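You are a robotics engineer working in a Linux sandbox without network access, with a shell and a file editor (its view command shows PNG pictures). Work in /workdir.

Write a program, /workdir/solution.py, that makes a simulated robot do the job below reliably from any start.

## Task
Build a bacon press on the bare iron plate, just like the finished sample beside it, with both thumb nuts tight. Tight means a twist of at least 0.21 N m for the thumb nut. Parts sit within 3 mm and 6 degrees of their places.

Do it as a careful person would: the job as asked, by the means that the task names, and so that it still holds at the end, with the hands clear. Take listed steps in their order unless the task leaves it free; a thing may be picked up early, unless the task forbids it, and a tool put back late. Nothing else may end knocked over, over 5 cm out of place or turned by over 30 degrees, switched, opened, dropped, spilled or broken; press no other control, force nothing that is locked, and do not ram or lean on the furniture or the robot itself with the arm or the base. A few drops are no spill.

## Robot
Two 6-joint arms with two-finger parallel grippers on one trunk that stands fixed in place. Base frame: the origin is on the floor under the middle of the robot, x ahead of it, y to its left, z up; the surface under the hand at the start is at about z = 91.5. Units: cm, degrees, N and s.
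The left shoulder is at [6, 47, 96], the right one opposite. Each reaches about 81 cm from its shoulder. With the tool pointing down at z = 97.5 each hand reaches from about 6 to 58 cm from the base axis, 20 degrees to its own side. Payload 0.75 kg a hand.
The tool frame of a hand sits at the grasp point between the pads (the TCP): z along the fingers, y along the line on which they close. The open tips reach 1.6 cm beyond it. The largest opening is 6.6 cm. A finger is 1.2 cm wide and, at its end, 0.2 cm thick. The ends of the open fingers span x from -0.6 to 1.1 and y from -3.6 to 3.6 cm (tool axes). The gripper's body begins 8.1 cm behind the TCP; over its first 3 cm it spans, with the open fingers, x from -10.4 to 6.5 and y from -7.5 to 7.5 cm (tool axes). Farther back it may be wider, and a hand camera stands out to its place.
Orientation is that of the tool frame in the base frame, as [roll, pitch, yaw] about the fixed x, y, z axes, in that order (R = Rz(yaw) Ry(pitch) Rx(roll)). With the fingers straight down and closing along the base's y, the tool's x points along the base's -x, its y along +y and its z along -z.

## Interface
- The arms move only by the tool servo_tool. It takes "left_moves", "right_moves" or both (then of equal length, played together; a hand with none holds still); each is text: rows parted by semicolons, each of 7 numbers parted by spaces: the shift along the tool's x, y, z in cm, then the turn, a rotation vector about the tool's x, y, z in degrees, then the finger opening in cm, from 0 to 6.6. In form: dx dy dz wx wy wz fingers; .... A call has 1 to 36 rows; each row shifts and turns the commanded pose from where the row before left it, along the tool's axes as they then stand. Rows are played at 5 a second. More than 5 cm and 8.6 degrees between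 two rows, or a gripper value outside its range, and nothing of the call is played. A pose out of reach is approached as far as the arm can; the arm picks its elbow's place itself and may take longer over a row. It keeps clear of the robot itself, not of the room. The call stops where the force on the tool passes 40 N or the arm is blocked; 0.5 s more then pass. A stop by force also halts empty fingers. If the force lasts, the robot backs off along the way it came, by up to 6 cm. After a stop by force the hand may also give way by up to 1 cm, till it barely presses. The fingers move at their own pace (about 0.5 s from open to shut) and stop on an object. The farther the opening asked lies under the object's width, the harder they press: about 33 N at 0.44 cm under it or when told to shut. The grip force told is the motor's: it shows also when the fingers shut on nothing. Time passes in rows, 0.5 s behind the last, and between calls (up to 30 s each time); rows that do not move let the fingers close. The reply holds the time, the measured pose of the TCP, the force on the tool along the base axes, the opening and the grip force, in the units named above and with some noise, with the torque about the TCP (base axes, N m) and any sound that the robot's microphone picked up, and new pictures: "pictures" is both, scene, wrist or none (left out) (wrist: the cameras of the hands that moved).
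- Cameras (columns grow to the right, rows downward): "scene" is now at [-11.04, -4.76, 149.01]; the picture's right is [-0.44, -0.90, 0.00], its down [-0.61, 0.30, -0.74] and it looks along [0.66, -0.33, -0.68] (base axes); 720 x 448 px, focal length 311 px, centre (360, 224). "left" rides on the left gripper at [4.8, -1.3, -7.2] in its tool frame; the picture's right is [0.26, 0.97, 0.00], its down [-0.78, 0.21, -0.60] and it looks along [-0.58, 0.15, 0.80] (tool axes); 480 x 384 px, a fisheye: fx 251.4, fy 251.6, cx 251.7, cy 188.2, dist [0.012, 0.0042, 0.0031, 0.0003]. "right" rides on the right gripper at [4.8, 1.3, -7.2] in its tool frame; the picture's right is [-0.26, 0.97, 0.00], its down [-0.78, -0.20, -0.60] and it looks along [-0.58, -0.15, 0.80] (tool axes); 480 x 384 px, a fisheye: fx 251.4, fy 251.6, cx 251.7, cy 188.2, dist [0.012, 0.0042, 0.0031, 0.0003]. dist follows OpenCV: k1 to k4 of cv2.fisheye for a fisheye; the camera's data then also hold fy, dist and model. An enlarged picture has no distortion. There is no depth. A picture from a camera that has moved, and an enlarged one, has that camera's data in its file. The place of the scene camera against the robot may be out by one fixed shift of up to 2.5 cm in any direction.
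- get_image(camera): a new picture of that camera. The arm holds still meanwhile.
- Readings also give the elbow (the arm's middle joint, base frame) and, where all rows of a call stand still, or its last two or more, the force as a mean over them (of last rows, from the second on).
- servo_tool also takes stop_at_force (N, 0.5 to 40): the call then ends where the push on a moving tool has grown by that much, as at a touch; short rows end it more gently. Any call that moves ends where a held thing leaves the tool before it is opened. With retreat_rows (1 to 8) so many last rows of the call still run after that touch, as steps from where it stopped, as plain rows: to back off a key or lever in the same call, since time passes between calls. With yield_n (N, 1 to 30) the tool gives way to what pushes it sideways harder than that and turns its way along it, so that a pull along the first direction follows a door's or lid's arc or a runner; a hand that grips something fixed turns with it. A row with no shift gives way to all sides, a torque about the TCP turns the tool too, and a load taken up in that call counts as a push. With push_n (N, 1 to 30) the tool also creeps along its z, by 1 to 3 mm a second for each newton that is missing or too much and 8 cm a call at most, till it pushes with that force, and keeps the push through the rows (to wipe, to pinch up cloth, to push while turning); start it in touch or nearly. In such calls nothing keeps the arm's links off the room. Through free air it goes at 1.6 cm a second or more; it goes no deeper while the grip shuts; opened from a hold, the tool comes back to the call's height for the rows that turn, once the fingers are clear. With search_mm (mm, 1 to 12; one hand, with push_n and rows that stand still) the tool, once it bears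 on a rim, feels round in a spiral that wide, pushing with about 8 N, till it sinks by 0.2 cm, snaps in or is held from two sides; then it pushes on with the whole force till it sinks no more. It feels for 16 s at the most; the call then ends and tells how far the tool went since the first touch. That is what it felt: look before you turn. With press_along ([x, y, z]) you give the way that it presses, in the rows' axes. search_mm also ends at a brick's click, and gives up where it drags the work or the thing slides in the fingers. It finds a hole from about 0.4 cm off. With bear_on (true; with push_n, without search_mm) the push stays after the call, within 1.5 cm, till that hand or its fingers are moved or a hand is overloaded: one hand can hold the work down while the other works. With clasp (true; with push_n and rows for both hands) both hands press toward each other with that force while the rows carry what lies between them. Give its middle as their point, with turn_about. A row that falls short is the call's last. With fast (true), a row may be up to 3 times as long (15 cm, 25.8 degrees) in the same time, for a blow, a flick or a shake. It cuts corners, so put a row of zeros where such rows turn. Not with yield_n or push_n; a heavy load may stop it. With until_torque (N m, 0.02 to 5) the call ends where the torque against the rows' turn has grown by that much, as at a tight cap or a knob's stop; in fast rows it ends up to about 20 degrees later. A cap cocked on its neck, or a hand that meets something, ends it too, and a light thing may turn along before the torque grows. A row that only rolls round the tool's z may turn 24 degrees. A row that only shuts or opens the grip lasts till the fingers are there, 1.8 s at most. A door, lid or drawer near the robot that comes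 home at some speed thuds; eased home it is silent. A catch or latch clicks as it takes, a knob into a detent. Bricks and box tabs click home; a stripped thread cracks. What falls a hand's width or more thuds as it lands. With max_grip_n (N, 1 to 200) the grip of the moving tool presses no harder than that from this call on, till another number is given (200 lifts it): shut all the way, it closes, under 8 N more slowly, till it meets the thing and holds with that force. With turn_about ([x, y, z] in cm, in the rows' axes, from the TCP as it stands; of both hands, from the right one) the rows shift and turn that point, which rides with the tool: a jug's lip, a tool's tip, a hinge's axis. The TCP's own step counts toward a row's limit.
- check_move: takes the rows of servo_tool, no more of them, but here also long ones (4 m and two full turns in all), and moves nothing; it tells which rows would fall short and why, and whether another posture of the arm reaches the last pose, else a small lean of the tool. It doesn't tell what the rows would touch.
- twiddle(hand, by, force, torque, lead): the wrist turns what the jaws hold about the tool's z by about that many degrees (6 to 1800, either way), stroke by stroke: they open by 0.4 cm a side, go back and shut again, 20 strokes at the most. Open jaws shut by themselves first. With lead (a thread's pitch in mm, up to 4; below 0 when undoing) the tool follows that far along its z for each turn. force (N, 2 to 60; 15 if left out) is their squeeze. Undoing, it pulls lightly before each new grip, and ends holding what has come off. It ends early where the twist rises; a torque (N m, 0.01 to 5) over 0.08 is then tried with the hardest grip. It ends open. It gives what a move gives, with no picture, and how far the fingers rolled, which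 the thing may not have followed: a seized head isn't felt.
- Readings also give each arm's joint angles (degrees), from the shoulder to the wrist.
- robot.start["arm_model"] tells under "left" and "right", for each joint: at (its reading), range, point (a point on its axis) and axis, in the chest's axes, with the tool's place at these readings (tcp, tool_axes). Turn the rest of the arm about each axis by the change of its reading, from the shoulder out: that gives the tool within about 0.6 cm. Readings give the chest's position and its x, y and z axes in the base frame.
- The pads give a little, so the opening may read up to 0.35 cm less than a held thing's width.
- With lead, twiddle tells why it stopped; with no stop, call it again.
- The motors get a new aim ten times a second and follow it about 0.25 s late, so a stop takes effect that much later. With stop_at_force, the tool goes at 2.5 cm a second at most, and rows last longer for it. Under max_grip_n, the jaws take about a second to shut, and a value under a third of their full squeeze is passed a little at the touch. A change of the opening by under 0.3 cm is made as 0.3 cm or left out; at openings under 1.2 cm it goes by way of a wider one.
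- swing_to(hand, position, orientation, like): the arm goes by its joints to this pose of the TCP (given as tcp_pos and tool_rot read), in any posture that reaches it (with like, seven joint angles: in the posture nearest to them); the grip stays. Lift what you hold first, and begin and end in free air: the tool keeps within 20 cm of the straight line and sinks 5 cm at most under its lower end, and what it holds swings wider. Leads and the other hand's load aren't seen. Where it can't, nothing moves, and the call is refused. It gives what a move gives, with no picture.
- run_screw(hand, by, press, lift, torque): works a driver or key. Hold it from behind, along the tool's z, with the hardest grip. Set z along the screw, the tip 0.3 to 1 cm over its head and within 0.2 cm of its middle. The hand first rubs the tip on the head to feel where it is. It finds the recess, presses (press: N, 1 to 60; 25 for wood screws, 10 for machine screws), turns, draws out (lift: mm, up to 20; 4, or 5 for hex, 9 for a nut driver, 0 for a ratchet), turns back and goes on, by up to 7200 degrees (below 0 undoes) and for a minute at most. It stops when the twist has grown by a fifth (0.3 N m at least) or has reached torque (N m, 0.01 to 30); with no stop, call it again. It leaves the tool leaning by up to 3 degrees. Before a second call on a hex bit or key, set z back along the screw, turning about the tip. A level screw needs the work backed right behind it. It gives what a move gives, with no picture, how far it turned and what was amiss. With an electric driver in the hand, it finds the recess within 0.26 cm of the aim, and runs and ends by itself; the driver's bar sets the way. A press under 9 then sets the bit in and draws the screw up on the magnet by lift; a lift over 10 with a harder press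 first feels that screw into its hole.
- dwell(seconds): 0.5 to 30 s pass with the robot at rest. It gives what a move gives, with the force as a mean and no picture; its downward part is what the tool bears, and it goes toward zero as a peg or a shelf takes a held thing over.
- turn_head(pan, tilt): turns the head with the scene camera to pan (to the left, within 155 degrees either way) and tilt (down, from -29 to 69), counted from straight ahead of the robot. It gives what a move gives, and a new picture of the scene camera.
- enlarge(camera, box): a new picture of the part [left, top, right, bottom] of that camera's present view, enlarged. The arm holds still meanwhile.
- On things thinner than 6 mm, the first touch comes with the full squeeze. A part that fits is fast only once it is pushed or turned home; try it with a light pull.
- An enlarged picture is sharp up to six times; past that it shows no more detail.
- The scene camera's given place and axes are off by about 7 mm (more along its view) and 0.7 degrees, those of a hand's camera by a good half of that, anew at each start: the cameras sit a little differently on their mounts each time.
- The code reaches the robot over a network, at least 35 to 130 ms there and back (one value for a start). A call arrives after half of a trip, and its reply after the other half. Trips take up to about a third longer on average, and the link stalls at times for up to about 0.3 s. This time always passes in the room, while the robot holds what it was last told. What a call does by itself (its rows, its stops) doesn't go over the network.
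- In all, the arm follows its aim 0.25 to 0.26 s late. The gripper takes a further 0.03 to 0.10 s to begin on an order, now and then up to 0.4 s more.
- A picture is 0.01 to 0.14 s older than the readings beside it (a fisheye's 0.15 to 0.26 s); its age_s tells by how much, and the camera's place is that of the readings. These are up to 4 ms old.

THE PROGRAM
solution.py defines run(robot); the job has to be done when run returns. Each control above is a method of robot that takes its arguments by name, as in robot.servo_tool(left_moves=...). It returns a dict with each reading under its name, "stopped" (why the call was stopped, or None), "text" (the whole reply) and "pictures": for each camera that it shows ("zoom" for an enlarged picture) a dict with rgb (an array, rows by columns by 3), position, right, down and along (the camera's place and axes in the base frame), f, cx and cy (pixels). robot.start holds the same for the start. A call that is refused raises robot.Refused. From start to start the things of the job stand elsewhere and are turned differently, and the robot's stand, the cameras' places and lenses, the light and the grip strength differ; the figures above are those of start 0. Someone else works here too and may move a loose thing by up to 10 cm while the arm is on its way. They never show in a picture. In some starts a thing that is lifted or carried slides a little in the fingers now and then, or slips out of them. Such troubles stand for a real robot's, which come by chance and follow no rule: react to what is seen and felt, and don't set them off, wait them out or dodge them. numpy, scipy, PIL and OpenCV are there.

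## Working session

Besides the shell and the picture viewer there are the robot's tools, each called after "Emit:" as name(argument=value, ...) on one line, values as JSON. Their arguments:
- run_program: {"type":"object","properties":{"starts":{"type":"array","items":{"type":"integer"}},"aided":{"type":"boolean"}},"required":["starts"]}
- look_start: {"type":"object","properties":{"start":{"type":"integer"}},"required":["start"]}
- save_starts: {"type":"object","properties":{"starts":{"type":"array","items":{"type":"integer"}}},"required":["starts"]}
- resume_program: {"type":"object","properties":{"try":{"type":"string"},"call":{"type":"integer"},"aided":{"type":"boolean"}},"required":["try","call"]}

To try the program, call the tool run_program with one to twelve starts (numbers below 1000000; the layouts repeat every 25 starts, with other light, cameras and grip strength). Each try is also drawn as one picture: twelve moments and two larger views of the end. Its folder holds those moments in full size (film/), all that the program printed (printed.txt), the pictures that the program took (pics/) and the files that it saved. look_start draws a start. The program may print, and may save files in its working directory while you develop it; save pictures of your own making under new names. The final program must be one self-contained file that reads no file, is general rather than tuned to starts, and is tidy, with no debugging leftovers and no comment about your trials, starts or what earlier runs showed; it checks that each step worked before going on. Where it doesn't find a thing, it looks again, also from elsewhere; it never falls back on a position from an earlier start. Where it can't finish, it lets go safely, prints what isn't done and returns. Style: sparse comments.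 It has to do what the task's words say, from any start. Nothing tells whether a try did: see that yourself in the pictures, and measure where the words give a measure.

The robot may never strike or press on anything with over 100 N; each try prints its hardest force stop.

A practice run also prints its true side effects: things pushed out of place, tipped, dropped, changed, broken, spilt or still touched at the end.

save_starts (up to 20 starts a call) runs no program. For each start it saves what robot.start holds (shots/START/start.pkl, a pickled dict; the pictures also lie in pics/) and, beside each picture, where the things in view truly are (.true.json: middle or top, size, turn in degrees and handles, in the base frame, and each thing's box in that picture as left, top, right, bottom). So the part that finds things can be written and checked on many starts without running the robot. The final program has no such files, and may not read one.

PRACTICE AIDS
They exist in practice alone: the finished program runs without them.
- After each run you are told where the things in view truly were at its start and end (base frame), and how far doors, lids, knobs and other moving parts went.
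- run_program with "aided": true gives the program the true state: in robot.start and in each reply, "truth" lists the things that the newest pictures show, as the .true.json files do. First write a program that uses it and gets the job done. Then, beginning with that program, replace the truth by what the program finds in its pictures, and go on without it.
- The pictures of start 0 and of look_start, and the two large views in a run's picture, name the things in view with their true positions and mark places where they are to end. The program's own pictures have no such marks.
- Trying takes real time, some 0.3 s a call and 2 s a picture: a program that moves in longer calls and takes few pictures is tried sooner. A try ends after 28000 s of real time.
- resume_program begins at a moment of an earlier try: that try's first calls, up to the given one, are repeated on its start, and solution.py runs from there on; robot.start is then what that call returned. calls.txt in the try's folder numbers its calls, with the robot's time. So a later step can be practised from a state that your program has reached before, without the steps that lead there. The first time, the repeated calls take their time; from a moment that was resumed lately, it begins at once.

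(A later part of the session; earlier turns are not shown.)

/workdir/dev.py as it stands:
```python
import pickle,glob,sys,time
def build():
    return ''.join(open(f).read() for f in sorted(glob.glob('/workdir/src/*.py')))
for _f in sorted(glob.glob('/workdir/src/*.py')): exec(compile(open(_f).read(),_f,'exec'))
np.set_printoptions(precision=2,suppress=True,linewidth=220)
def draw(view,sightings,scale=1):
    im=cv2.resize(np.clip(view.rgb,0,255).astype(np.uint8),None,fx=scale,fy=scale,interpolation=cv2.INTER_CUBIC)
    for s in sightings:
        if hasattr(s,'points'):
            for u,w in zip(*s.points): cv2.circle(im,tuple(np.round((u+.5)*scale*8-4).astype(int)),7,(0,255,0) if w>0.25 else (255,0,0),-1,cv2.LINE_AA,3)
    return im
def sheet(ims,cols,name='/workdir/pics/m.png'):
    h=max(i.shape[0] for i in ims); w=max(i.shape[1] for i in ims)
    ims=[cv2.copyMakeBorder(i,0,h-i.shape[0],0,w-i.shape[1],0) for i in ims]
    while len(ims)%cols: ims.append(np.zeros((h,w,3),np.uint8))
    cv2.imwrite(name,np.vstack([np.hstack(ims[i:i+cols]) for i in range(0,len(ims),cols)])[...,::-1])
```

Emit:
run_program(starts=[160,161,162,163,164,165,166,167,168,169,170,171], aided=false)

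```text
start 160: the program ran to its end; ended at 1038 s after 781 calls; force stops 0; side effects: none; picture: runs/042_start160/film.png
truly, at the start (base frame, cm): bacon press plate middle [43.2, -11.1, 96.9], turned -89.0 degrees; press weight middle [44.2, 8.4, 92.1], turned -116.0 degrees; copper heat shield middle [34.1, 9.6, 92.0], turned -101.0 degrees; walnut grip middle [53.1, -21.4, 92.5], turned -108.0 degrees; steel spacer middle [34.4, -42.4, 93.2], turned 144.0 degrees; brass ferrule middle [37.4, -26.5, 92.3], turned -107.0 degrees; steel spacer middle [58.2, -10.0, 93.2], turned -113.0 degrees; brass ferrule middle [44.8, -44.8, 92.3], turned 119.0 degrees; thumb nut middle [35.0, -3.5, 92.2], turned -101.0 degrees; thumb nut middle [35.2, -8.5, 92.2], turned -178.0 degrees
truly, at the end (base frame, cm): bacon press plate middle [39.7, -19.3, 96.9], turned -94.0 degrees; press weight middle [39.8, -19.2, 93.3], turned -94.0 degrees; copper heat shield middle [39.7, -19.2, 97.0], turned -94.0 degrees; walnut grip middle [39.6, -19.2, 100.1], turned -94.0 degrees; steel spacer middle [39.4, -24.0, 95.6], turned 168.0 degrees; brass ferrule middle [39.3, -24.0, 98.3], turned -76.0 degrees; steel spacer middle [40.0, -14.6, 95.6], turned -105.0 degrees; brass ferrule middle [40.0, -14.6, 98.3], turned 158.0 degrees; thumb nut middle [40.0, -14.6, 101.8], turned -138.0 degrees; thumb nut middle [39.3, -24.0, 101.8], turned 8.0 degrees
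Setback: the nut binds above its seat.
The press is built and both nuts are tight.

start 161: the program ran to its end; ended at 948 s after 738 calls; force stops 0; side effects: none; picture: runs/042_start161/film.png
truly, at the start (base frame, cm): bacon press plate middle [41.6, -10.9, 96.9], turned -91.0 degrees; press weight middle [43.7, 10.1, 92.1], turned -88.0 degrees; copper heat shield middle [35.4, 11.0, 92.0], turned -99.0 degrees; walnut grip middle [51.3, -32.8, 92.5], turned -102.0 degrees; steel spacer middle [59.2, -12.5, 93.2], turned 151.0 degrees; brass ferrule middle [57.6, -34.7, 92.3], turned -103.0 degrees; steel spacer middle [56.5, -43.5, 93.2], turned -123.0 degrees; brass ferrule middle [39.2, -42.7, 92.3], turned -169.0 degrees; thumb nut middle [32.3, -10.6, 92.2], turned -55.0 degrees; thumb nut middle [39.5, -24.5, 92.2], turned -68.0 degrees
truly, at the end (base frame, cm): bacon press plate middle [40.3, -20.7, 96.9], turned -85.0 degrees; press weight middle [40.4, -20.6, 93.3], turned -85.0 degrees; copper heat shield middle [40.4, -20.6, 97.0], turned -85.0 degrees; walnut grip middle [40.4, -20.6, 100.1], turned -85.0 degrees; steel spacer middle [39.9, -16.0, 95.6], turned 153.0 degrees; brass ferrule middle [40.7, -25.4, 98.3], turned -77.0 degrees; steel spacer middle [40.7, -25.4, 95.6], turned -95.0 degrees; brass ferrule middle [39.9, -16.0, 98.3], turned -137.0 degrees; thumb nut middle [39.9, -16.0, 101.8], turned 166.0 degrees; thumb nut middle [40.7, -25.4, 101.8], turned 30.0 degrees
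The press is built and both nuts are tight.

start 162: the program ran to its end; ended at 1185 s after 876 calls; force stops 0; side effects: none; picture: runs/042_start162/film.png
truly, at the start (base frame, cm): bacon press plate middle [47.7, 2.8, 96.9], turned -79.0 degrees; press weight middle [45.8, 23.2, 92.1], turned -87.0 degrees; copper heat shield middle [34.3, 23.0, 92.0], turned -88.0 degrees; walnut grip middle [40.4, -18.4, 92.5], turned -121.0 degrees; steel spacer middle [36.6, -28.0, 93.2], turned -55.0 degrees; brass ferrule middle [33.9, 0.5, 92.3], turned -79.0 degrees; steel spacer middle [44.1, -29.7, 93.2], turned 117.0 degrees; brass ferrule middle [48.7, -20.0, 92.3], turned 58.0 degrees; thumb nut middle [39.8, 15.9, 92.2], turned 88.0 degrees; thumb nut middle [34.7, -6.0, 92.2], turned -134.0 degrees; finished sample press middle [56.5, 22.5, 97.1], turned -90.0 degrees
truly, at the end (base frame, cm): bacon press plate middle [42.2, -22.6, 96.9], turned -62.0 degrees; press weight middle [42.2, -22.5, 93.3], turned -62.0 degrees; copper heat shield middle [42.2, -22.7, 97.0], turned 118.0 degrees; walnut grip middle [42.3, -22.6, 100.1], turned -63.0 degrees; steel spacer middle [40.1, -18.4, 95.6], turned -47.0 degrees; brass ferrule middle [40.1, -18.5, 98.3], turned -100.0 degrees; steel spacer middle [44.5, -26.7, 95.6], turned 122.0 degrees; brass ferrule middle [44.4, -26.7, 98.3], turned 56.0 degrees; thumb nut middle [40.0, -18.4, 101.8], turned 15.0 degrees; thumb nut middle [44.4, -26.7, 101.8], turned 164.0 degrees; finished sample press middle [56.5, 22.5, 97.1], turned -90.0 degrees
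The press is built and both nuts are tight.

start 163: the program ran to its end; ended at 936 s after 735 calls; force stops 0; side effects: none; picture: runs/042_start163/film.png
truly, at the start (base frame, cm): bacon press plate middle [52.2, -14.0, 96.9], turned -2.0 degrees; press weight middle [46.3, 5.0, 92.1], turned -102.0 degrees; copper heat shield middle [35.8, 2.2, 92.0], turned -107.0 degrees; walnut grip middle [47.2, -33.2, 92.5], turned -76.0 degrees; steel spacer middle [33.3, -41.8, 93.2], turned -22.0 degrees; brass ferrule middle [45.4, -22.5, 92.3], turned -130.0 degrees; steel spacer middle [54.3, -27.1, 93.2], turned 156.0 degrees; brass ferrule middle [34.5, -32.0, 92.3], turned -8.0 degrees; thumb nut middle [39.5, -14.3, 92.2], turned -62.0 degrees; thumb nut middle [40.3, -24.3, 92.2], turned 172.0 degrees
truly, at the end (base frame, cm): bacon press plate middle [44.5, -33.5, 96.9], turned 52.0 degrees; press weight middle [44.6, -33.4, 93.3], turned -127.0 degrees; copper heat shield middle [44.6, -33.4, 97.0], turned -128.0 degrees; walnut grip middle [44.6, -33.4, 100.1], turned -128.0 degrees; steel spacer middle [47.4, -29.8, 95.6], turned 63.0 degrees; brass ferrule middle [41.6, -37.2, 98.3], turned -14.0 degrees; steel spacer middle [41.7, -37.2, 95.6], turned -166.0 degrees; brass ferrule middle [47.4, -29.7, 98.3], turned -104.0 degrees; thumb nut middle [47.4, -29.7, 101.8], turned -121.0 degrees; thumb nut middle [41.7, -37.2, 101.8], turned 145.0 degrees
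Setback: the grip is not where it was.
The press is built and both nuts are tight.

start 164: the program ran to its end; ended at 1086 s after 778 calls; force stops 0; side effects: none; picture: runs/042_start164/film.png
truly, at the start (base frame, cm): bacon press plate middle [45.1, -7.0, 96.9], turned -90.0 degrees; press weight middle [42.6, 12.9, 92.1], turned -84.0 degrees; copper heat shield middle [33.5, 16.0, 92.0], turned -86.0 degrees; walnut grip middle [49.3, -24.4, 92.5], turned -74.0 degrees; steel spacer middle [38.9, -18.9, 93.2], turned -168.0 degrees; brass ferrule middle [33.7, -27.8, 92.3], turned 61.0 degrees; steel spacer middle [32.7, 4.5, 93.2], turned -82.0 degrees; brass ferrule middle [59.9, -19.0, 92.3], turned -173.0 degrees; thumb nut middle [36.5, -6.4, 92.2], turned -102.0 degrees; thumb nut middle [33.4, -15.4, 92.2], turned -95.0 degrees; finished sample press middle [56.5, 12.5, 97.1], turned -90.0 degrees
truly, at the end (base frame, cm): bacon press plate middle [42.5, -26.5, 96.9], turned -90.0 degrees; press weight middle [42.6, -26.4, 93.3], turned -90.0 degrees; copper heat shield middle [42.5, -26.5, 97.0], turned -90.0 degrees; walnut grip middle [42.6, -26.5, 100.1], turned -90.0 degrees; steel spacer middle [42.5, -31.1, 95.6], turned 136.0 degrees; brass ferrule middle [42.5, -31.1, 98.3], turned -42.0 degrees; steel spacer middle [42.6, -21.7, 95.6], turned -112.0 degrees; brass ferrule middle [42.6, -21.8, 98.3], turned -121.0 degrees; thumb nut middle [42.5, -31.2, 101.8], turned -172.0 degrees; thumb nut middle [42.6, -21.8, 101.8], turned -147.0 degrees
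Setback: the fingers missed the spacer.
The press is built and both nuts are tight.

start 165: the program ran to its end; ended at 1049 s after 800 calls; force stops 0; side effects: none; picture: runs/042_start165/film.png
truly, at the start (base frame, cm): bacon press plate middle [46.4, -12.1, 96.9], turned -90.0 degrees; press weight middle [44.9, 7.7, 92.1], turned -92.0 degrees; copper heat shield middle [35.5, 9.2, 92.0], turned 105.0 degrees; walnut grip middle [59.3, -23.0, 92.5], turned -74.0 degrees; steel spacer middle [42.4, -37.7, 93.2], turned -109.0 degrees; brass ferrule middle [55.4, -7.5, 92.3], turned 61.0 degrees; steel spacer middle [48.9, -41.4, 93.2], turned -26.0 degrees; brass ferrule middle [34.4, -25.0, 92.3], turned -135.0 degrees; thumb nut middle [35.0, -2.3, 92.2], turned -139.0 degrees; thumb nut middle [36.7, -10.7, 92.2], turned -43.0 degrees
truly, at the end (base frame, cm): bacon press plate middle [43.6, -24.5, 96.9], turned -81.0 degrees; press weight middle [43.7, -24.6, 93.3], turned -81.0 degrees; copper heat shield middle [43.7, -24.4, 97.0], turned 99.0 degrees; walnut grip middle [43.7, -24.5, 100.1], turned -81.0 degrees; steel spacer middle [42.9, -19.9, 95.6], turned 35.0 degrees; brass ferrule middle [42.9, -19.9, 98.3], turned 72.0 degrees; brass ferrule middle [44.3, -29.1, 98.3], turned 123.0 degrees; thumb nut middle [44.3, -29.1, 101.8], turned 152.0 degrees; thumb nut middle [42.9, -19.8, 101.8], turned -156.0 degrees
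Setback: the right arm stopped (stopped in row 4 (right hand): the held thing left the tool; the commanded pose is now the measured one).
The press is built and both nuts are tight.

start 166: the program ran to its end; ended at 1268 s after 878 calls; force stops 0; side effects: none; picture: runs/042_start166/film.png
truly, at the start (base frame, cm): bacon press plate middle [57.3, 4.3, 96.9], turned -176.0 degrees; press weight middle [48.3, 26.1, 92.1], turned 130.0 degrees; copper heat shield middle [37.9, 27.9, 92.0], turned 86.0 degrees; walnut grip middle [41.5, -17.7, 92.5], turned -118.0 degrees; steel spacer middle [40.9, 7.9, 93.2], turned 176.0 degrees; brass ferrule middle [53.9, -5.1, 92.3], turned 7.0 degrees; steel spacer middle [62.3, -17.8, 93.2], turned -4.0 degrees; brass ferrule middle [40.8, 15.4, 92.3], turned 76.0 degrees; thumb nut middle [46.6, 15.1, 92.2], turned 114.0 degrees; thumb nut middle [36.1, -2.3, 92.2], turned -125.0 degrees; finished sample press middle [61.5, 22.5, 97.1], turned -90.0 degrees
truly, at the end (base frame, cm): bacon press plate middle [44.1, -28.9, 96.9], turned -113.0 degrees; press weight middle [44.0, -29.0, 93.3], turned 66.0 degrees; copper heat shield middle [44.0, -28.9, 97.0], turned -113.0 degrees; walnut grip middle [44.1, -29.0, 100.1], turned -113.0 degrees; steel spacer middle [42.3, -33.2, 95.6], turned 138.0 degrees; brass ferrule middle [46.0, -24.6, 98.3], turned -5.0 degrees; steel spacer middle [46.0, -24.6, 95.6], turned -3.0 degrees; brass ferrule middle [42.2, -33.2, 98.3], turned 29.0 degrees; thumb nut middle [42.2, -33.2, 101.8], turned 42.0 degrees; thumb nut middle [45.9, -24.6, 101.8], turned -173.0 degrees
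Setback: the grip is not where it was.
The press is built and both nuts are tight.

start 167: the program ran to its end; ended at 1211 s after 898 calls; force stops 0; side effects: none; picture: runs/042_start167/film.png
truly, at the start (base frame, cm): bacon press plate middle [45.0, 4.0, 96.9], turned -90.0 degrees; press weight middle [44.3, 25.3, 92.1], turned -93.0 degrees; copper heat shield middle [36.4, 22.8, 92.0], turned -92.0 degrees; walnut grip middle [53.1, -13.5, 92.5], turned -60.0 degrees; steel spacer middle [52.9, 7.4, 93.2], turned -145.0 degrees; brass ferrule middle [39.3, -22.2, 92.3], turned -25.0 degrees; steel spacer middle [38.9, -8.0, 93.2], turned -44.0 degrees; brass ferrule middle [44.5, -17.6, 92.3], turned -117.0 degrees; thumb nut middle [29.6, 15.5, 92.2], turned 119.0 degrees; thumb nut middle [34.2, 5.0, 92.2], turned 32.0 degrees; finished sample press middle [56.5, 22.5, 97.1], turned -90.0 degrees
truly, at the end (base frame, cm): bacon press plate middle [39.1, -20.6, 96.9], turned -90.0 degrees; press weight middle [39.1, -20.7, 93.3], turned -90.0 degrees; copper heat shield middle [39.1, -20.5, 97.0], turned -91.0 degrees; walnut grip middle [39.1, -20.6, 100.1], turned -90.0 degrees; steel spacer middle [39.1, -15.9, 95.6], turned 149.0 degrees; brass ferrule middle [39.1, -15.9, 98.3], turned -19.0 degrees; steel spacer middle [39.1, -25.3, 95.6], turned -148.0 degrees; brass ferrule middle [39.0, -25.3, 98.3], turned -119.0 degrees; thumb nut middle [39.1, -25.3, 101.8], turned 5.0 degrees; thumb nut middle [39.0, -15.9, 101.8], turned -11.0 degrees; finished sample press middle [56.5, 22.5, 97.1], turned -90.0 degrees
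Setback: the left arm stopped (stopped in row 33 (left hand): the held thing left the tool; the commanded pose is now the measured one).
Setback: the nut binds above its seat.
The press is built and both nuts are tight.

start 168: the program ran to its end; ended at 1014 s after 722 calls; force stops 0; side effects: none; picture: runs/042_start168/film.png
truly, at the start (base frame, cm): bacon press plate middle [52.1, -8.5, 96.9], turned -89.0 degrees; press weight middle [50.9, 17.2, 92.1], turned 77.0 degrees; copper heat shield middle [41.0, 15.2, 92.0], turned -101.0 degrees; walnut grip middle [62.2, -23.3, 92.5], turned -77.0 degrees; steel spacer middle [46.7, -23.2, 93.2], turned 83.0 degrees; brass ferrule middle [44.8, -37.6, 92.3], turned -161.0 degrees; steel spacer middle [39.0, -36.0, 93.2], turned 155.0 degrees; brass ferrule middle [38.2, -18.5, 92.3], turned -90.0 degrees; thumb nut middle [38.4, -12.6, 92.2], turned 161.0 degrees; thumb nut middle [38.6, -22.9, 92.2], turned 77.0 degrees
truly, at the end (base frame, cm): bacon press plate middle [47.7, -31.2, 96.9], turned -88.0 degrees; press weight middle [47.8, -31.1, 93.3], turned -88.0 degrees; copper heat shield middle [47.8, -31.3, 97.0], turned 92.0 degrees; walnut grip middle [47.8, -31.2, 100.1], turned -88.0 degrees; steel spacer middle [48.0, -35.9, 95.6], turned 95.0 degrees; brass ferrule middle [47.9, -35.9, 98.3], turned -166.0 degrees; steel spacer middle [47.6, -26.5, 95.6], turned 26.0 degrees; brass ferrule middle [47.5, -26.6, 98.3], turned -138.0 degrees; thumb nut middle [47.9, -35.9, 101.8], turned 91.0 degrees; thumb nut middle [47.6, -26.5, 101.8], turned -107.0 degrees
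Setback: the right arm stopped (stopped in row 4 (right hand): the held thing left the tool; the commanded pose is now the measured one).
The press is built and both nuts are tight.

start 169: the program ran to its end; ended at 1178 s after 895 calls; force stops 0; side effects: none; picture: runs/042_start169/film.png
truly, at the start (base frame, cm): bacon press plate middle [57.0, -5.3, 96.9], turned 6.0 degrees; press weight middle [49.9, 18.8, 92.1], turned -101.0 degrees; copper heat shield middle [39.3, 16.3, 92.0], turned 63.0 degrees; walnut grip middle [56.7, -22.6, 92.5], turned -97.0 degrees; steel spacer middle [38.8, -20.3, 93.2], turned 154.0 degrees; brass ferrule middle [44.5, -21.3, 92.3], turned -106.0 degrees; steel spacer middle [39.5, -11.7, 93.2], turned -164.0 degrees; brass ferrule middle [38.2, -29.4, 92.3], turned -130.0 degrees; thumb nut middle [41.0, 5.2, 92.2], turned 63.0 degrees; thumb nut middle [39.6, -2.1, 92.2], turned 165.0 degrees; finished sample press middle [61.5, 17.5, 97.1], turned -90.0 degrees
truly, at the end (base frame, cm): bacon press plate middle [42.1, -41.1, 96.9], turned 74.0 degrees; press weight middle [42.2, -41.1, 93.3], turned -106.0 degrees; copper heat shield middle [42.1, -41.0, 97.0], turned 74.0 degrees; walnut grip middle [42.1, -41.0, 100.1], turned -106.0 degrees; steel spacer middle [43.4, -36.6, 95.6], turned -167.0 degrees; brass ferrule middle [40.8, -45.7, 98.3], turned -142.0 degrees; steel spacer middle [40.8, -45.6, 95.6], turned 161.0 degrees; brass ferrule middle [43.4, -36.6, 98.3], turned -139.0 degrees; thumb nut middle [40.8, -45.7, 101.8], turned -108.0 degrees; thumb nut middle [43.3, -36.6, 101.8], turned -4.0 degrees
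Setback: the right arm stopped (stopped in row 10 (right hand): the held thing left the tool; the commanded pose is now the measured one).
Setback: the right arm stopped (stopped in row 13 (right hand): the held thing left the tool; the commanded pose is now the measured one).
The press is built and both nuts are tight.

start 170: the program ran to its end; ended at 1053 s after 791 calls; force stops 0; side effects: none; picture: runs/042_start170/film.png
truly, at the start (base frame, cm): bacon press plate middle [51.1, -11.8, 96.9], turned 95.0 degrees; press weight middle [44.1, 9.7, 92.1], turned 112.0 degrees; copper heat shield middle [34.2, 5.1, 92.0], turned -100.0 degrees; walnut grip middle [61.1, -23.1, 92.5], turned -98.0 degrees; steel spacer middle [36.4, -33.9, 93.2], turned 59.0 degrees; brass ferrule middle [49.1, -40.7, 92.3], turned -131.0 degrees; steel spacer middle [44.4, -44.2, 93.2], turned -129.0 degrees; brass ferrule middle [32.4, -11.0, 92.3], turned -87.0 degrees; thumb nut middle [35.9, -15.7, 92.2], turned -82.0 degrees; thumb nut middle [38.4, -5.1, 92.2], turned -8.0 degrees
truly, at the end (base frame, cm): bacon press plate middle [43.6, -27.2, 96.9], turned 86.0 degrees; press weight middle [43.5, -27.3, 93.3], turned 86.0 degrees; copper heat shield middle [43.6, -27.3, 97.0], turned -94.0 degrees; walnut grip middle [43.6, -27.3, 100.1], turned -95.0 degrees; steel spacer middle [43.9, -22.6, 95.6], turned 69.0 degrees; brass ferrule middle [43.9, -22.5, 98.3], turned -121.0 degrees; steel spacer middle [43.2, -31.9, 95.6], turned -112.0 degrees; brass ferrule middle [43.2, -31.9, 98.3], turned -120.0 degrees; thumb nut middle [43.9, -22.6, 101.8], turned 137.0 degrees; thumb nut middle [43.3, -31.9, 101.8], turned -74.0 degrees
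Setback: the fingers missed the grip.
The press is built and both nuts are tight.

start 171: the program ran to its end; ended at 1052 s after 826 calls; force stops 0; side effects: none; picture: runs/042_start171/film.png
truly, at the start (base frame, cm): bacon press plate middle [46.9, -16.9, 96.9], turned -81.0 degrees; press weight middle [46.0, 5.5, 92.1], turned -98.0 degrees; copper heat shield middle [35.8, 4.8, 92.0], turned -98.0 degrees; walnut grip middle [50.3, -35.6, 92.5], turned -118.0 degrees; steel spacer middle [36.4, -19.3, 93.2], turned 161.0 degrees; brass ferrule middle [39.5, -35.4, 92.3], turned -44.0 degrees; steel spacer middle [58.4, -22.7, 93.2], turned -47.0 degrees; brass ferrule middle [37.9, -30.7, 92.3], turned -95.0 degrees; thumb nut middle [35.0, -12.3, 92.2], turned -169.0 degrees; thumb nut middle [35.6, -25.4, 92.2], turned -145.0 degrees
truly, at the end (base frame, cm): bacon press plate middle [48.3, -34.3, 96.9], turned -81.0 degrees; press weight middle [48.2, -34.3, 93.3], turned -81.0 degrees; copper heat shield middle [48.3, -34.2, 97.0], turned -82.0 degrees; walnut grip middle [48.3, -34.3, 100.1], turned 99.0 degrees; brass ferrule middle [47.6, -29.7, 98.3], turned -146.0 degrees; brass ferrule middle [49.0, -38.9, 98.3], turned 171.0 degrees; thumb nut middle [49.0, -38.9, 101.8], turned 115.0 degrees; thumb nut middle [47.6, -29.6, 101.8], turned 149.0 degrees
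Setback: the shield sticks on the stud.
Setback: the ferrule is not where it was.
The press is built and both nuts are tight.
```

```bash
cd /workdir && cat resume.py && ls *.py && for s in 160 165 171; do ls runs/042_start$s | head -8; done
```

```text
# practice only: picks an unlogged try up in the middle, with what the program knew there
from harness import *
CASES={ # clock: start, plate, mounted, lost, until
 271:(149,(39.6,-22.5,-103),0,'weight',1), 496:(157,(41.0,-23.0,-90),3,'shield',4), 785:(155,(40,-19.2,-89),7,None,8)}
def go(robot):
    now=robot.start; s,P,m,lost,until=CASES[min(CASES,key=lambda c:abs(c-now['clock']))]
    S.out=open('dev.txt','w'); robot=Log(robot); robot.start=pickle.load(open('/workdir/shots/%d/start.pkl'%s,'rb'))
    B=Builder(robot)
    for a in B.arms: a.read(now); a.order=a.q.copy(); a.opening=min(6.6,a.width)
    B.plate.put(flat(P[:2],P[2]*DEG),on_top(2,10))
    for t,(n,x,z) in zip(B.things[2:2+m],STEPS): t.put(pose((x,0,z)),IN_HAND,B.plate); B.mounted.append(t)
    for t in B.things:
        if t.name==lost: B.lose(t)
    if s==155: dev.LEEWAY=-2.0
    try:
        while len(B.mounted)<until and B.setbacks<8: B.attempt(B.go_home,B.survey,B.advance)
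        B.attempt(B.empty_hands,B.go_home); print('mounted',len(B.mounted))
    except Exception: say(traceback.format_exc()); print(traceback.format_exc()[-300:])
an1.py
an2.py
an3.py
an4.py
an5.py
an6.py
an7.py
an8.py
dev.py
drops.py
e1.py
e2.py
e3.py
e4.py
e5.py
e6.py
e7.py
e8.py
ed.py
fake.py
final.py
harness.py
kin.py
lib0.py
lib1.py
lib2.py
mont.py
mt.py
resume.py
sheetp.py
solution.py
solution_031.py
solution_035.py
solution_042.py
stub.py
t1.py
t10.py
t11.py
t12.py
t13.py
t14.py
t15.py
t16.py
t17.py
t18.py
t19.py
t2.py
t20.py
t21.py
t22.py
t23.py
t24.py
t25.py
t26.py
t27.py
t28.py
t29.py
t3.py
t30.py
t31.py
t32.py
t33.py
t34.py
t35.py
t36.py
t37.py
t38.py
t39.py
t3b.py
t4.py
t40.py
t41.py
t42.py
t43.py
t44.py
t45.py
t46.py
t47.py
t48.py
t5.py
t6.py
t7.py
t8.py
t9.py
tab.py
top.py
tsim.py
x1.py
calls.txt
film
film.png
pics
printed.txt
solution.py
calls.txt
film
film.png
pics
printed.txt
solution.py
calls.txt
film
film.png
pics
printed.txt
solution.py
```

View /workdir/runs/042_start171/film.png

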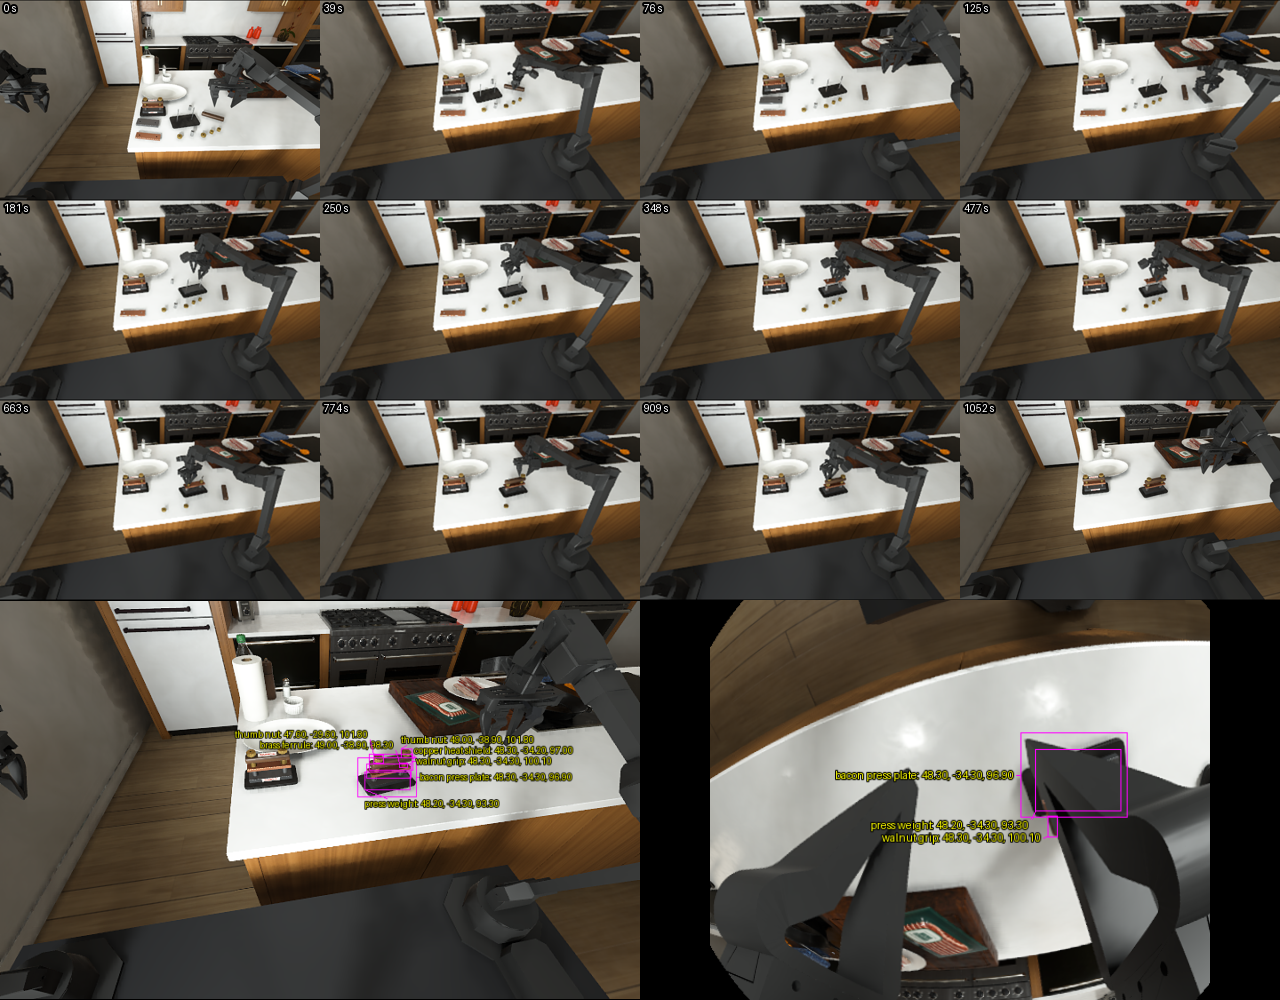

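View /workdir/runs/042_start165/film.png

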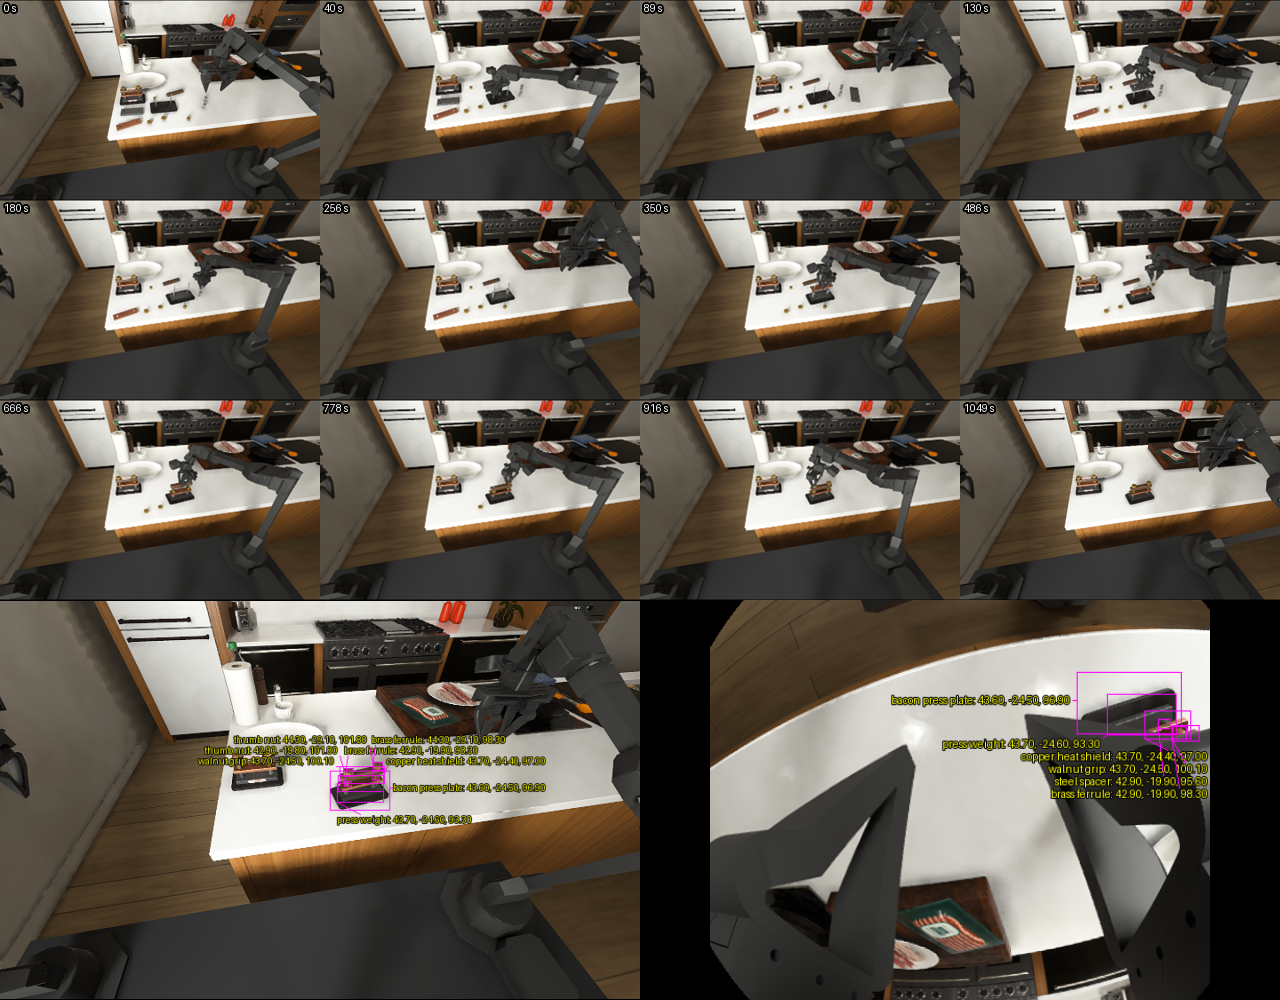

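```bash
cd /workdir && cat sheetp.py stub.py final.py; cat runs/041*/solution.py 2>/dev/null | head -20; ls -d runs/04*; for s in 165 171; do ls runs/042_start$s/pics | grep right.png | tail -14 | tr '\n' ' '; echo; done; sed -n 1,60p harness.py
```

```text
import sys,glob,cv2,json,numpy as np
d=sys.argv[1]; a,b=int(sys.argv[2]),int(sys.argv[3]); out=sys.argv[4]
ims=[]
for f in sorted(glob.glob(d+'/pics/*.png')):
    n=int(f.split('/')[-1].split('_')[0])
    if not a<=n<=b: continue
    j=json.load(open(f[:-4]+'.json'))
    if j['position'][2]>140 and len(sys.argv)<6: continue
    im=cv2.imread(f); s=min(400/im.shape[1],320/im.shape[0]); im=cv2.resize(im,None,fx=s,fy=s,interpolation=cv2.INTER_AREA)
    im=cv2.copyMakeBorder(im,0,320-im.shape[0],0,400-im.shape[1],0)
    cv2.putText(im,'%d %s'%(n,j['position']),(3,14),0,0.45,(0,255,255),1); ims.append(im)
while len(ims)%4: ims.append(np.zeros((320,400,3),np.uint8))
cv2.imwrite(out,np.vstack([np.hstack(ims[i:i+4]) for i in range(0,len(ims),4)]))
import sys; sys.path.insert(0,'/workdir')
from harness import *
def run(robot): main(robot)
import glob
s=''.join(open(f).read() for f in sorted(glob.glob('/workdir/src/*.py')))
a='        self.points = U + N * (A @ move)[:, None], fit[n, best]\n'; assert a in s
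open('/workdir/solution.py','w').write(s.replace(a,''))
import sys; sys.path.insert(0,'/workdir')
from resume import go
def run(robot): go(robot)
runs/040_start149
runs/041_start157
runs/042_start160
runs/042_start161
runs/042_start162
runs/042_start163
runs/042_start164
runs/042_start165
runs/042_start166
runs/042_start167
runs/042_start168
runs/042_start169
runs/042_start170
runs/042_start171
579_right.png 585_right.png 590_right.png 599_right.png 606_right.png 614_right.png 622_right.png 631_right.png 633_right.png 636_right.png 656_right.png 659_right.png 723_right.png 726_right.png 
621_right.png 624_right.png 629_right.png 633_right.png 638_right.png 640_right.png 648_right.png 650_right.png 653_right.png 671_right.png 674_right.png 717_right.png 735_right.png 738_right.png 
# development wrapper: logs, overlays, truth comparisons, checkpoints
import dev, pickle, time, os, traceback, copy
from dev import *
class S: n=0; clock=0; truth={}; out=None; last=None; depth=0; t0=time.time(); B=None; pics=True; dir='.'
def say(*a):
    print('%4d %5.1f'%(S.n,S.clock),' '*S.depth+' '.join(str(x) for x in a),file=S.out,flush=True)
def enc(r):
    r=dict(r); r['pictures']={c:{**p,'rgb':cv2.imencode('.png',p['rgb'])[1]} for c,p in r.get('pictures',{}).items()}; return r
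def dec(r):
    r=dict(r); r['pictures']={c:{**p,'rgb':cv2.imdecode(p['rgb'],1)} for c,p in r.get('pictures',{}).items()}; return r
def load(d):
    f=open(d+'/log.pk','rb'); L=[]
    while True:
        try: L.append(pickle.load(f))
        except EOFError: return L
def note(r):
    S.clock=r.get('clock',S.clock); S.last=r
    if r.get('truth'): S.truth=r['truth']
class Log:
    def __init__(s,robot):
        s.r=robot; s.start=robot.start; s.Refused=robot.Refused; s.f=open('log.pk','wb'); pickle.dump((S.n,'start',{},enc(robot.start)),s.f); note(robot.start)
    def __getattr__(s,n):
        def f(**k):
            r=getattr(s.r,n)(**k); S.n+=1; pickle.dump((S.n,n,k,enc(r)),s.f); s.f.flush(); note(r)
            if r.get('stopped'): say('STOPPED',r['stopped'])
            for key in r:
                if 'sound' in key or 'heard' in key: say('SOUND',key,r[key])
            return r
        return f
class Replay:
    class Refused(Exception): pass
    def __init__(s,d):
        s.L={x[0]:x for x in load(d)}; s.start=dec(s.L[min(s.L)][3])
    def __getattr__(s,n):
        def f(**k):
            S.n+=1
            if S.n not in s.L or s.L[S.n][1]!=n: raise SystemExit('replay diverged at %d: %s'%(S.n,n))
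            r=dec(s.L[S.n][3]); note(r); return r
        return f
def err(thing):
    T=thing.locate(); c=[t for t in S.truth if thing.name in t['name']]
    if not c: return ''
    t=min(c,key=lambda t:np.linalg.norm(np.array(t['centre'][:2])-T[:2,3]))
    m=apply(T,[0,0,t['size'][2]/2])
    return 'true %s err %s%s tilt %s/%.1f'%(np.array(t['centre']),m-t['centre'],'' if thing.shape.round else ' yaw %.1f'%(wrap(yaw_of(T)-t['yaw']*DEG,np.pi)/DEG),t['tilt'],np.arccos(min(1,T[2,2]))/DEG)
def short(x):
    if isinstance(x,Arm): return x.side
    if isinstance(x,Thing): return x.kind+(str(x.xy.round(1)) if x.known else '?')
    if isinstance(x,np.ndarray) and x.shape==(4,4): return 'T%s'%x[:3,3].round(2)
    if isinstance(x,np.ndarray) and x.ndim==1 and len(x)>6: return str(x.round(2))
    if isinstance(x,(list,tuple)): return '('+','.join(short(y) for y in x[:7])+')'
    if isinstance(x,(float,np.floating)): return '%.2f'%x
    if callable(x): return 'f'
    return str(x)
def trace(cls,name,ret=False):
    f=getattr(cls,name)
    def g(self,*a,**k):
        if not ret: say(name,*[short(x) for x in a])
        S.depth+=1; t=time.process_time()
        try: r=f(self,*a,**k)
```

```bash
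cd /workdir && python3 sheetp.py runs/042_start171 600 740 /tmp/s171.png && python3 sheetp.py runs/042_start165 610 730 /tmp/s165.png && python3 - <<'E'
import cv2
a=cv2.imread('/tmp/s171.png');b=cv2.imread('/tmp/s165.png')
import numpy as np
cv2.imwrite('/tmp/both.png',np.vstack([a[:640],b[:640]]))
E
sed -n 60,140p harness.py; cat dev.py | head -10; head -30 runs/041_start157/dev.txt
```

```text
        try: r=f(self,*a,**k)
        finally: S.depth-=1
        if ret: say(name,short(a[0]) if a else '','->',short(r),'%.1fs'%(time.process_time()-t))
        return r
    setattr(cls,name,g)
for n in 'turn_over drag calibrate take put_down shift_plate thread mount run_down let_go recover scout pull lower examine find_on_stud tighten'.split():
    if hasattr(Builder,n): trace(Builder,n)
for n in 'shows_flanges plan_turn plan_drag look_around plan_mount plan_relay plan_righting hop seated wrench'.split(): trace(Builder,n,True)
_init=Sighting.__init__
def init(self,*a,**k): _init(self,*a,**k); S.sighting=self
Sighting.__init__=init
_sight=Watcher.sight
def sight(self,arm,view,thing,*a,**k):
    _,T,cov=self.expect(arm,thing); r=_sight(self,arm,view,thing,*a,**k); s=S.sighting; d=between(T,s.T); _,T2,_=self.expect(arm,thing); e=between(T,T2)
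    if s.score>0 or not a: say('see',thing.kind,'OK' if r else 'FAIL','%.2f %.2f'%(s.score,s.seen),'sd',np.sqrt(np.diag(cov)[:3]),'d',e[:3],(e[3:]/DEG).round(1),err(thing))
    if S.pics and s.score>0: cv2.imwrite(S.dir+'/s%04d_%s.jpg'%(S.n,thing.kind),draw(view,[s])[...,::-1])
    return r
Watcher.sight=sight
_fing=Watcher.look_at_fingers
def fing(self,arm):
    r=_fing(self,arm); d=between(arm.told_mount,self.belief.value[arm.mount]); say('fingers %.2f'%S.sighting.score,arm.told_mount[:3,:3]@d[:3],d[3:]/DEG); return r
Watcher.look_at_fingers=fing
_search=Watcher.search
def search(self,view,things,*a,**k):
    t=time.process_time(); r=_search(self,view,things,*a,**k)
    say('survey %.1fs real %d'%(time.process_time()-t,time.time()-S.t0),' '.join(short(t) for t in things))
    say('  offsets',*[self.belief.value[a.offsets]/DEG for a in self.arms],'scene',between(self.told_head,self.belief.value['scene'])[:3],'plate',err(self.plate) if self.plate.known else '')
    im=np.clip(view.rgb,0,255).astype(np.uint8); im[~view.unclaimed]=im[~view.unclaimed]*[.7,1,.7]
    if S.pics: cv2.imwrite(S.dir+'/o%04d.jpg'%S.n,im[...,::-1])
    return r
Watcher.search=search
_follow=Arm.follow
def follow(self,path,*a,**k):
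    try: return _follow(self,path,*a,**k)
    finally:
        T=self.locate(); say('go',self.side[0],len(path),T[:3,3],'miss',(T-self.locate(q=path[-1]))[:3,3],((self.q-path[-1])/DEG).round(1),'F',np.array(S.last.get(self.side+'_force',0)).round(0),'w',self.width)
Arm.follow=follow
_grip=Arm.grip
def grip(self,o,*a,**k):
    p=self.locate()[:3,3]; r=_grip(self,o,*a,**k); say('grip',o,'w',self.width,S.last.get(self.side+'_grasp_force'),'moved',self.locate()[:3,3]-p); return r
Arm.grip=grip
_print=print
dev.print=lambda *a: (say('PRINT',*a),S.said.append(1),len(S.said)>6 and 'Setback' in a[0] or _print(str(a[0]).replace('the right arm stopped','r').replace('(right hand)','')[:90]))
S.said=[]
def checkpoint(B):
    keep=B.robot,B.overview
    B.robot=B.right.robot=B.left.robot=B.overview=None
    pickle.dump((S.n,B),open(S.dir+'/ck%04d.pk'%S.n,'wb'))
    B.robot,B.overview=keep; B.right.robot=B.left.robot=B.robot
def restore(f,robot):
    S.n,B=pickle.load(open(f,'rb')); B.robot=B.right.robot=B.left.robot=robot
    if not hasattr(B,'sought'):
        B.sought,B.setbacks,B.troubled,B.sample=[],0,False,B.things[1]
        for t in B.things+list(B.tips.values()): t.name=t.kind; t.doubtful=not t.known; t.__dict__.pop('shape',None)
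    for a in B.arms: a.__dict__.setdefault('misses',0); a.__dict__.setdefault('failures',0)
    for t in B.things: t.__dict__.setdefault('upturned',False); t.__dict__.setdefault('strayed',t.doubtful)
    B.troubled=False; [B.__dict__.setdefault(k,[]) for k in ('relaid','phantoms','fumbles')]
    if not hasattr(B,'due'): B.due,B.idle_twists,B.fixed=[-2,-1,-2,-1],[0.04],[B.plate]+list(B.tight)
    return B
_survey=Watcher.survey
def survey(self): checkpoint(self); return _survey(self)
Watcher.survey=survey
def main(robot,ck=None,body=None):
    S.out=open('dev.txt','w')
    if ck: S.n=int(ck[-7:-3])
    robot=Log(robot); B=restore(ck,robot) if ck else Builder(robot)
    try:
        if body: body(B)
        else:
            try: B.work()
            except Hopeless as e: dev.print('Giving up: %s'%e)
            B.finish()
    except Exception:
        say(traceback.format_exc()); print(traceback.format_exc()[-160:])
    say('end real %d'%(time.time()-S.t0))
def offline(d,ck=None,body=None):
    S.out=sys.stdout; S.dir='/workdir/pics/off'; os.makedirs(S.dir,exist_ok=True); robot=Replay(d)
    B=restore(d+'/ck%04d.pk'%ck,robot) if ck else Builder(robot); S.B=B
    body(B) if body else B.work()
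_roll=Arm.roll
def roll(self,*a,**k):
import pickle,glob,sys,time
def build():
    return ''.join(open(f).read() for f in sorted(glob.glob('/workdir/src/*.py')))
for _f in sorted(glob.glob('/workdir/src/*.py')): exec(compile(open(_f).read(),_f,'exec'))
np.set_printoptions(precision=2,suppress=True,linewidth=220)
def draw(view,sightings,scale=1):
    im=cv2.resize(np.clip(view.rgb,0,255).astype(np.uint8),None,fx=scale,fy=scale,interpolation=cv2.INTER_CUBIC)
    for s in sightings:
        if hasattr(s,'points'):
            for u,w in zip(*s.points): cv2.circle(im,tuple(np.round((u+.5)*scale*8-4).astype(int)),7,(0,255,0) if w>0.25 else (255,0,0),-1,cv2.LINE_AA,3)
   5 497.5 survey 1.4s real 533 plate[58.9 23.3] sample[ 41.2 -24. ] shield? ferrule[ 42.5 -40.2] ferrule[36.5  3.1] grip[ 54.8 -42.4] nut[31.  17.5] nut[ 42.5 -48. ]
   5 497.5   offsets [0. 0. 0. 0. 0. 0.] [0. 0. 0. 0. 0. 0.] scene [0.03 0.79 0.83] plate true [ 38.8 -23.4  96.9] err [20.13 46.7   0.05] yaw 32.8 tilt 0/0.0
   5 497.5 calibrate right
   6 502.2  go r 9 [ 41.42 -43.81 109.06] miss [-0.4  -0.2   0.56] [-0.2 -1.2  0.3 -0.2  0.1  0.2] F [-7. -1. -1.] w 3.01
   7 502.2  fingers 0.91 [ 0.33 -0.23 -0.53] [ 0.03 -0.04  0.11]
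   8 502.2   see grip OK 0.87 0.95 sd [3.67 3.89 2.  ] d [-2.01 -0.24 -1.08] [-3.4  1.3  1.3] true [ 53.  -41.9  92.5] err [-0.34  0.44  0.  ] yaw -2.1 tilt 0/0.0
   8 502.2   see ferrule OK 0.69 1.00 sd [0.54 0.55 0.39] d [-0.03  0.26  0.21] [ 0.1  0.4 -0.7] true [ 41.  -40.   92.3] err [-0.31  0.9   0.  ] tilt 0/0.0
   8 502.2   see nut OK 0.69 1.00 sd [0.44 0.39 0.38] d [ 0.02 -0.15 -0.06] [-0.6 -0.4  0. ] true [ 41.1 -47.8  92.2] err [-0.62  0.97  0.05] tilt 0/0.0
   8 502.2  look_around right -> True 0.4s
   9 508.9  go r 17 [ 37.58  -2.47 107.44] miss [-0.22 -0.11 -1.06] [ 0.5  0.1  1.6 -1.  -0.1  0.8] F [ -8. -12.  -4.] w 3.01
  10 508.9   see plate FAIL 0.45 0.63 sd [0.85 1.65 0.63] d [0. 0. 0.] [0. 0. 0.] true [ 38.8 -23.4  96.9] err [18.15 47.93  0.05] yaw 32.8 tilt 0/0.0
  10 508.9   see weight OK 0.60 0.78 sd [0.86 1.64 0.65] d [ 1.9  -0.14 -0.15] [ 2.4  0.  -2.8] true [ 38.8 -23.3  93.3] err [18.11 46.68 -0.02] yaw 31.0 tilt 0/3.0
  10 508.9   see plate OK 0.52 0.47 sd [0.41 0.39 0.31] d [-0.09 -0.06 -0.1 ] [-1.   0.5  0.5] true [ 38.8 -23.4  96.9] err [18.66 46.62  0.05] yaw 32.0 tilt 0/0.0
  10 508.9   see ferrule OK 0.75 1.00 sd [0.57 0.51 0.29] d [-0.19 -0.03  0.07] [-0.   0.1 -0.1] true [35.1  2.7 92.3] err [0.22 0.57 0.  ] tilt 0/0.0
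  10 508.9   see nut OK 0.70 1.00 sd [0.4  0.39 0.29] d [-0.06 -0.06  0.17] [ 0.   0.2 -0. ] true [29.7 17.  92.2] err [0.37 0.59 0.05] tilt 0/0.0
  10 508.9   see spacer OK 0.51 0.85 sd [0.28 0.26 0.25] d [ 0.04 -0.09 -0.28] [-0.2  0.4 -0. ] true [ 41.4 -19.5  95.6] err [16.02 37.88 -0.14] tilt 0/0.3
  10 508.9  look_around right -> True 0.4s
  11 516.1  go r 20 [ 49.12 -54.25 108.97] miss [-0.38 -0.14  0.47] [-0.6 -0.9  0.5  0.7  0.1 -0.3] F [12. -1.  2.] w 3.01
  12 516.1   see grip OK 0.90 0.65 sd [0.41 0.4  0.31] d [ 0.39  0.46 -0.04] [ 0.   0.4 -0. ] true [ 53.  -41.9  92.5] err [1.16 0.23 0.  ] yaw -0.4 tilt 0/0.0
  12 516.1   see nut OK 0.80 1.00 sd [0.22 0.23 0.22] d [-0.1  -0.02  0.12] [-0.   0.1  0.1] true [ 41.1 -47.8  92.2] err [0.99 0.1  0.05] tilt 0/0.0
  12 516.1  look_around right -> True 0.2s
  13 521.5  go r 22 [ 47.4  -30.55 108.62] miss [-0.06  0.    0.12] [ 0.  -0.2  0.  -0.   0.  -0.2] F [-6. -3. -2.] w 3.01
  14 521.5   see grip OK 0.88 0.54 sd [0.33 0.33 0.28] d [-0.25  0.04 -0.02] [ 0.1  0.1 -0.1] true [ 53.  -41.9  92.5] err [1.03 0.24 0.  ] yaw -0.3 tilt 0/0.0
  14 521.5   see ferrule OK 0.77 0.98 sd [0.19 0.21 0.18] d [-0.02 -0.02  0.01] [ 0.   0.1 -0. ] true [ 41.  -40.   92.3] err [0.78 0.25 0.  ] tilt 0/0.0
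  14 521.5  look_around right -> True 0.2s
  15 525.0 go r 12 [ 29.92 -47.06 119.35] miss [-0.08 -0.05  0.33] [-0.2 -0.2 -0.6  0.1  0.3  0. ] F [ 9. -0.  8.] w 3.01
  19 525.0 survey 0.8s real 565 plate[57.7 23.2] sample[ 40.6 -23.7] shield? ferrule[ 41.8 -39.8] ferrule[35.6  3.2] grip[ 54.2 -41.8] nut[30.2 17.5] nut[ 41.9 -47.6]
  19 525.0   offsets [-0.86  0.57 -1.14  2.66 -1.26 -1.39] [0. 0. 0. 0. 0. 0.] scene [0.03 1.24 0.75] plate true [ 38.8 -23.4  96.9] err [18.94 46.65  0.05] yaw 32.9 tilt 0/0.0
  19 525.0 find_on_stud shield?
  19 525.0  calibrate left
```

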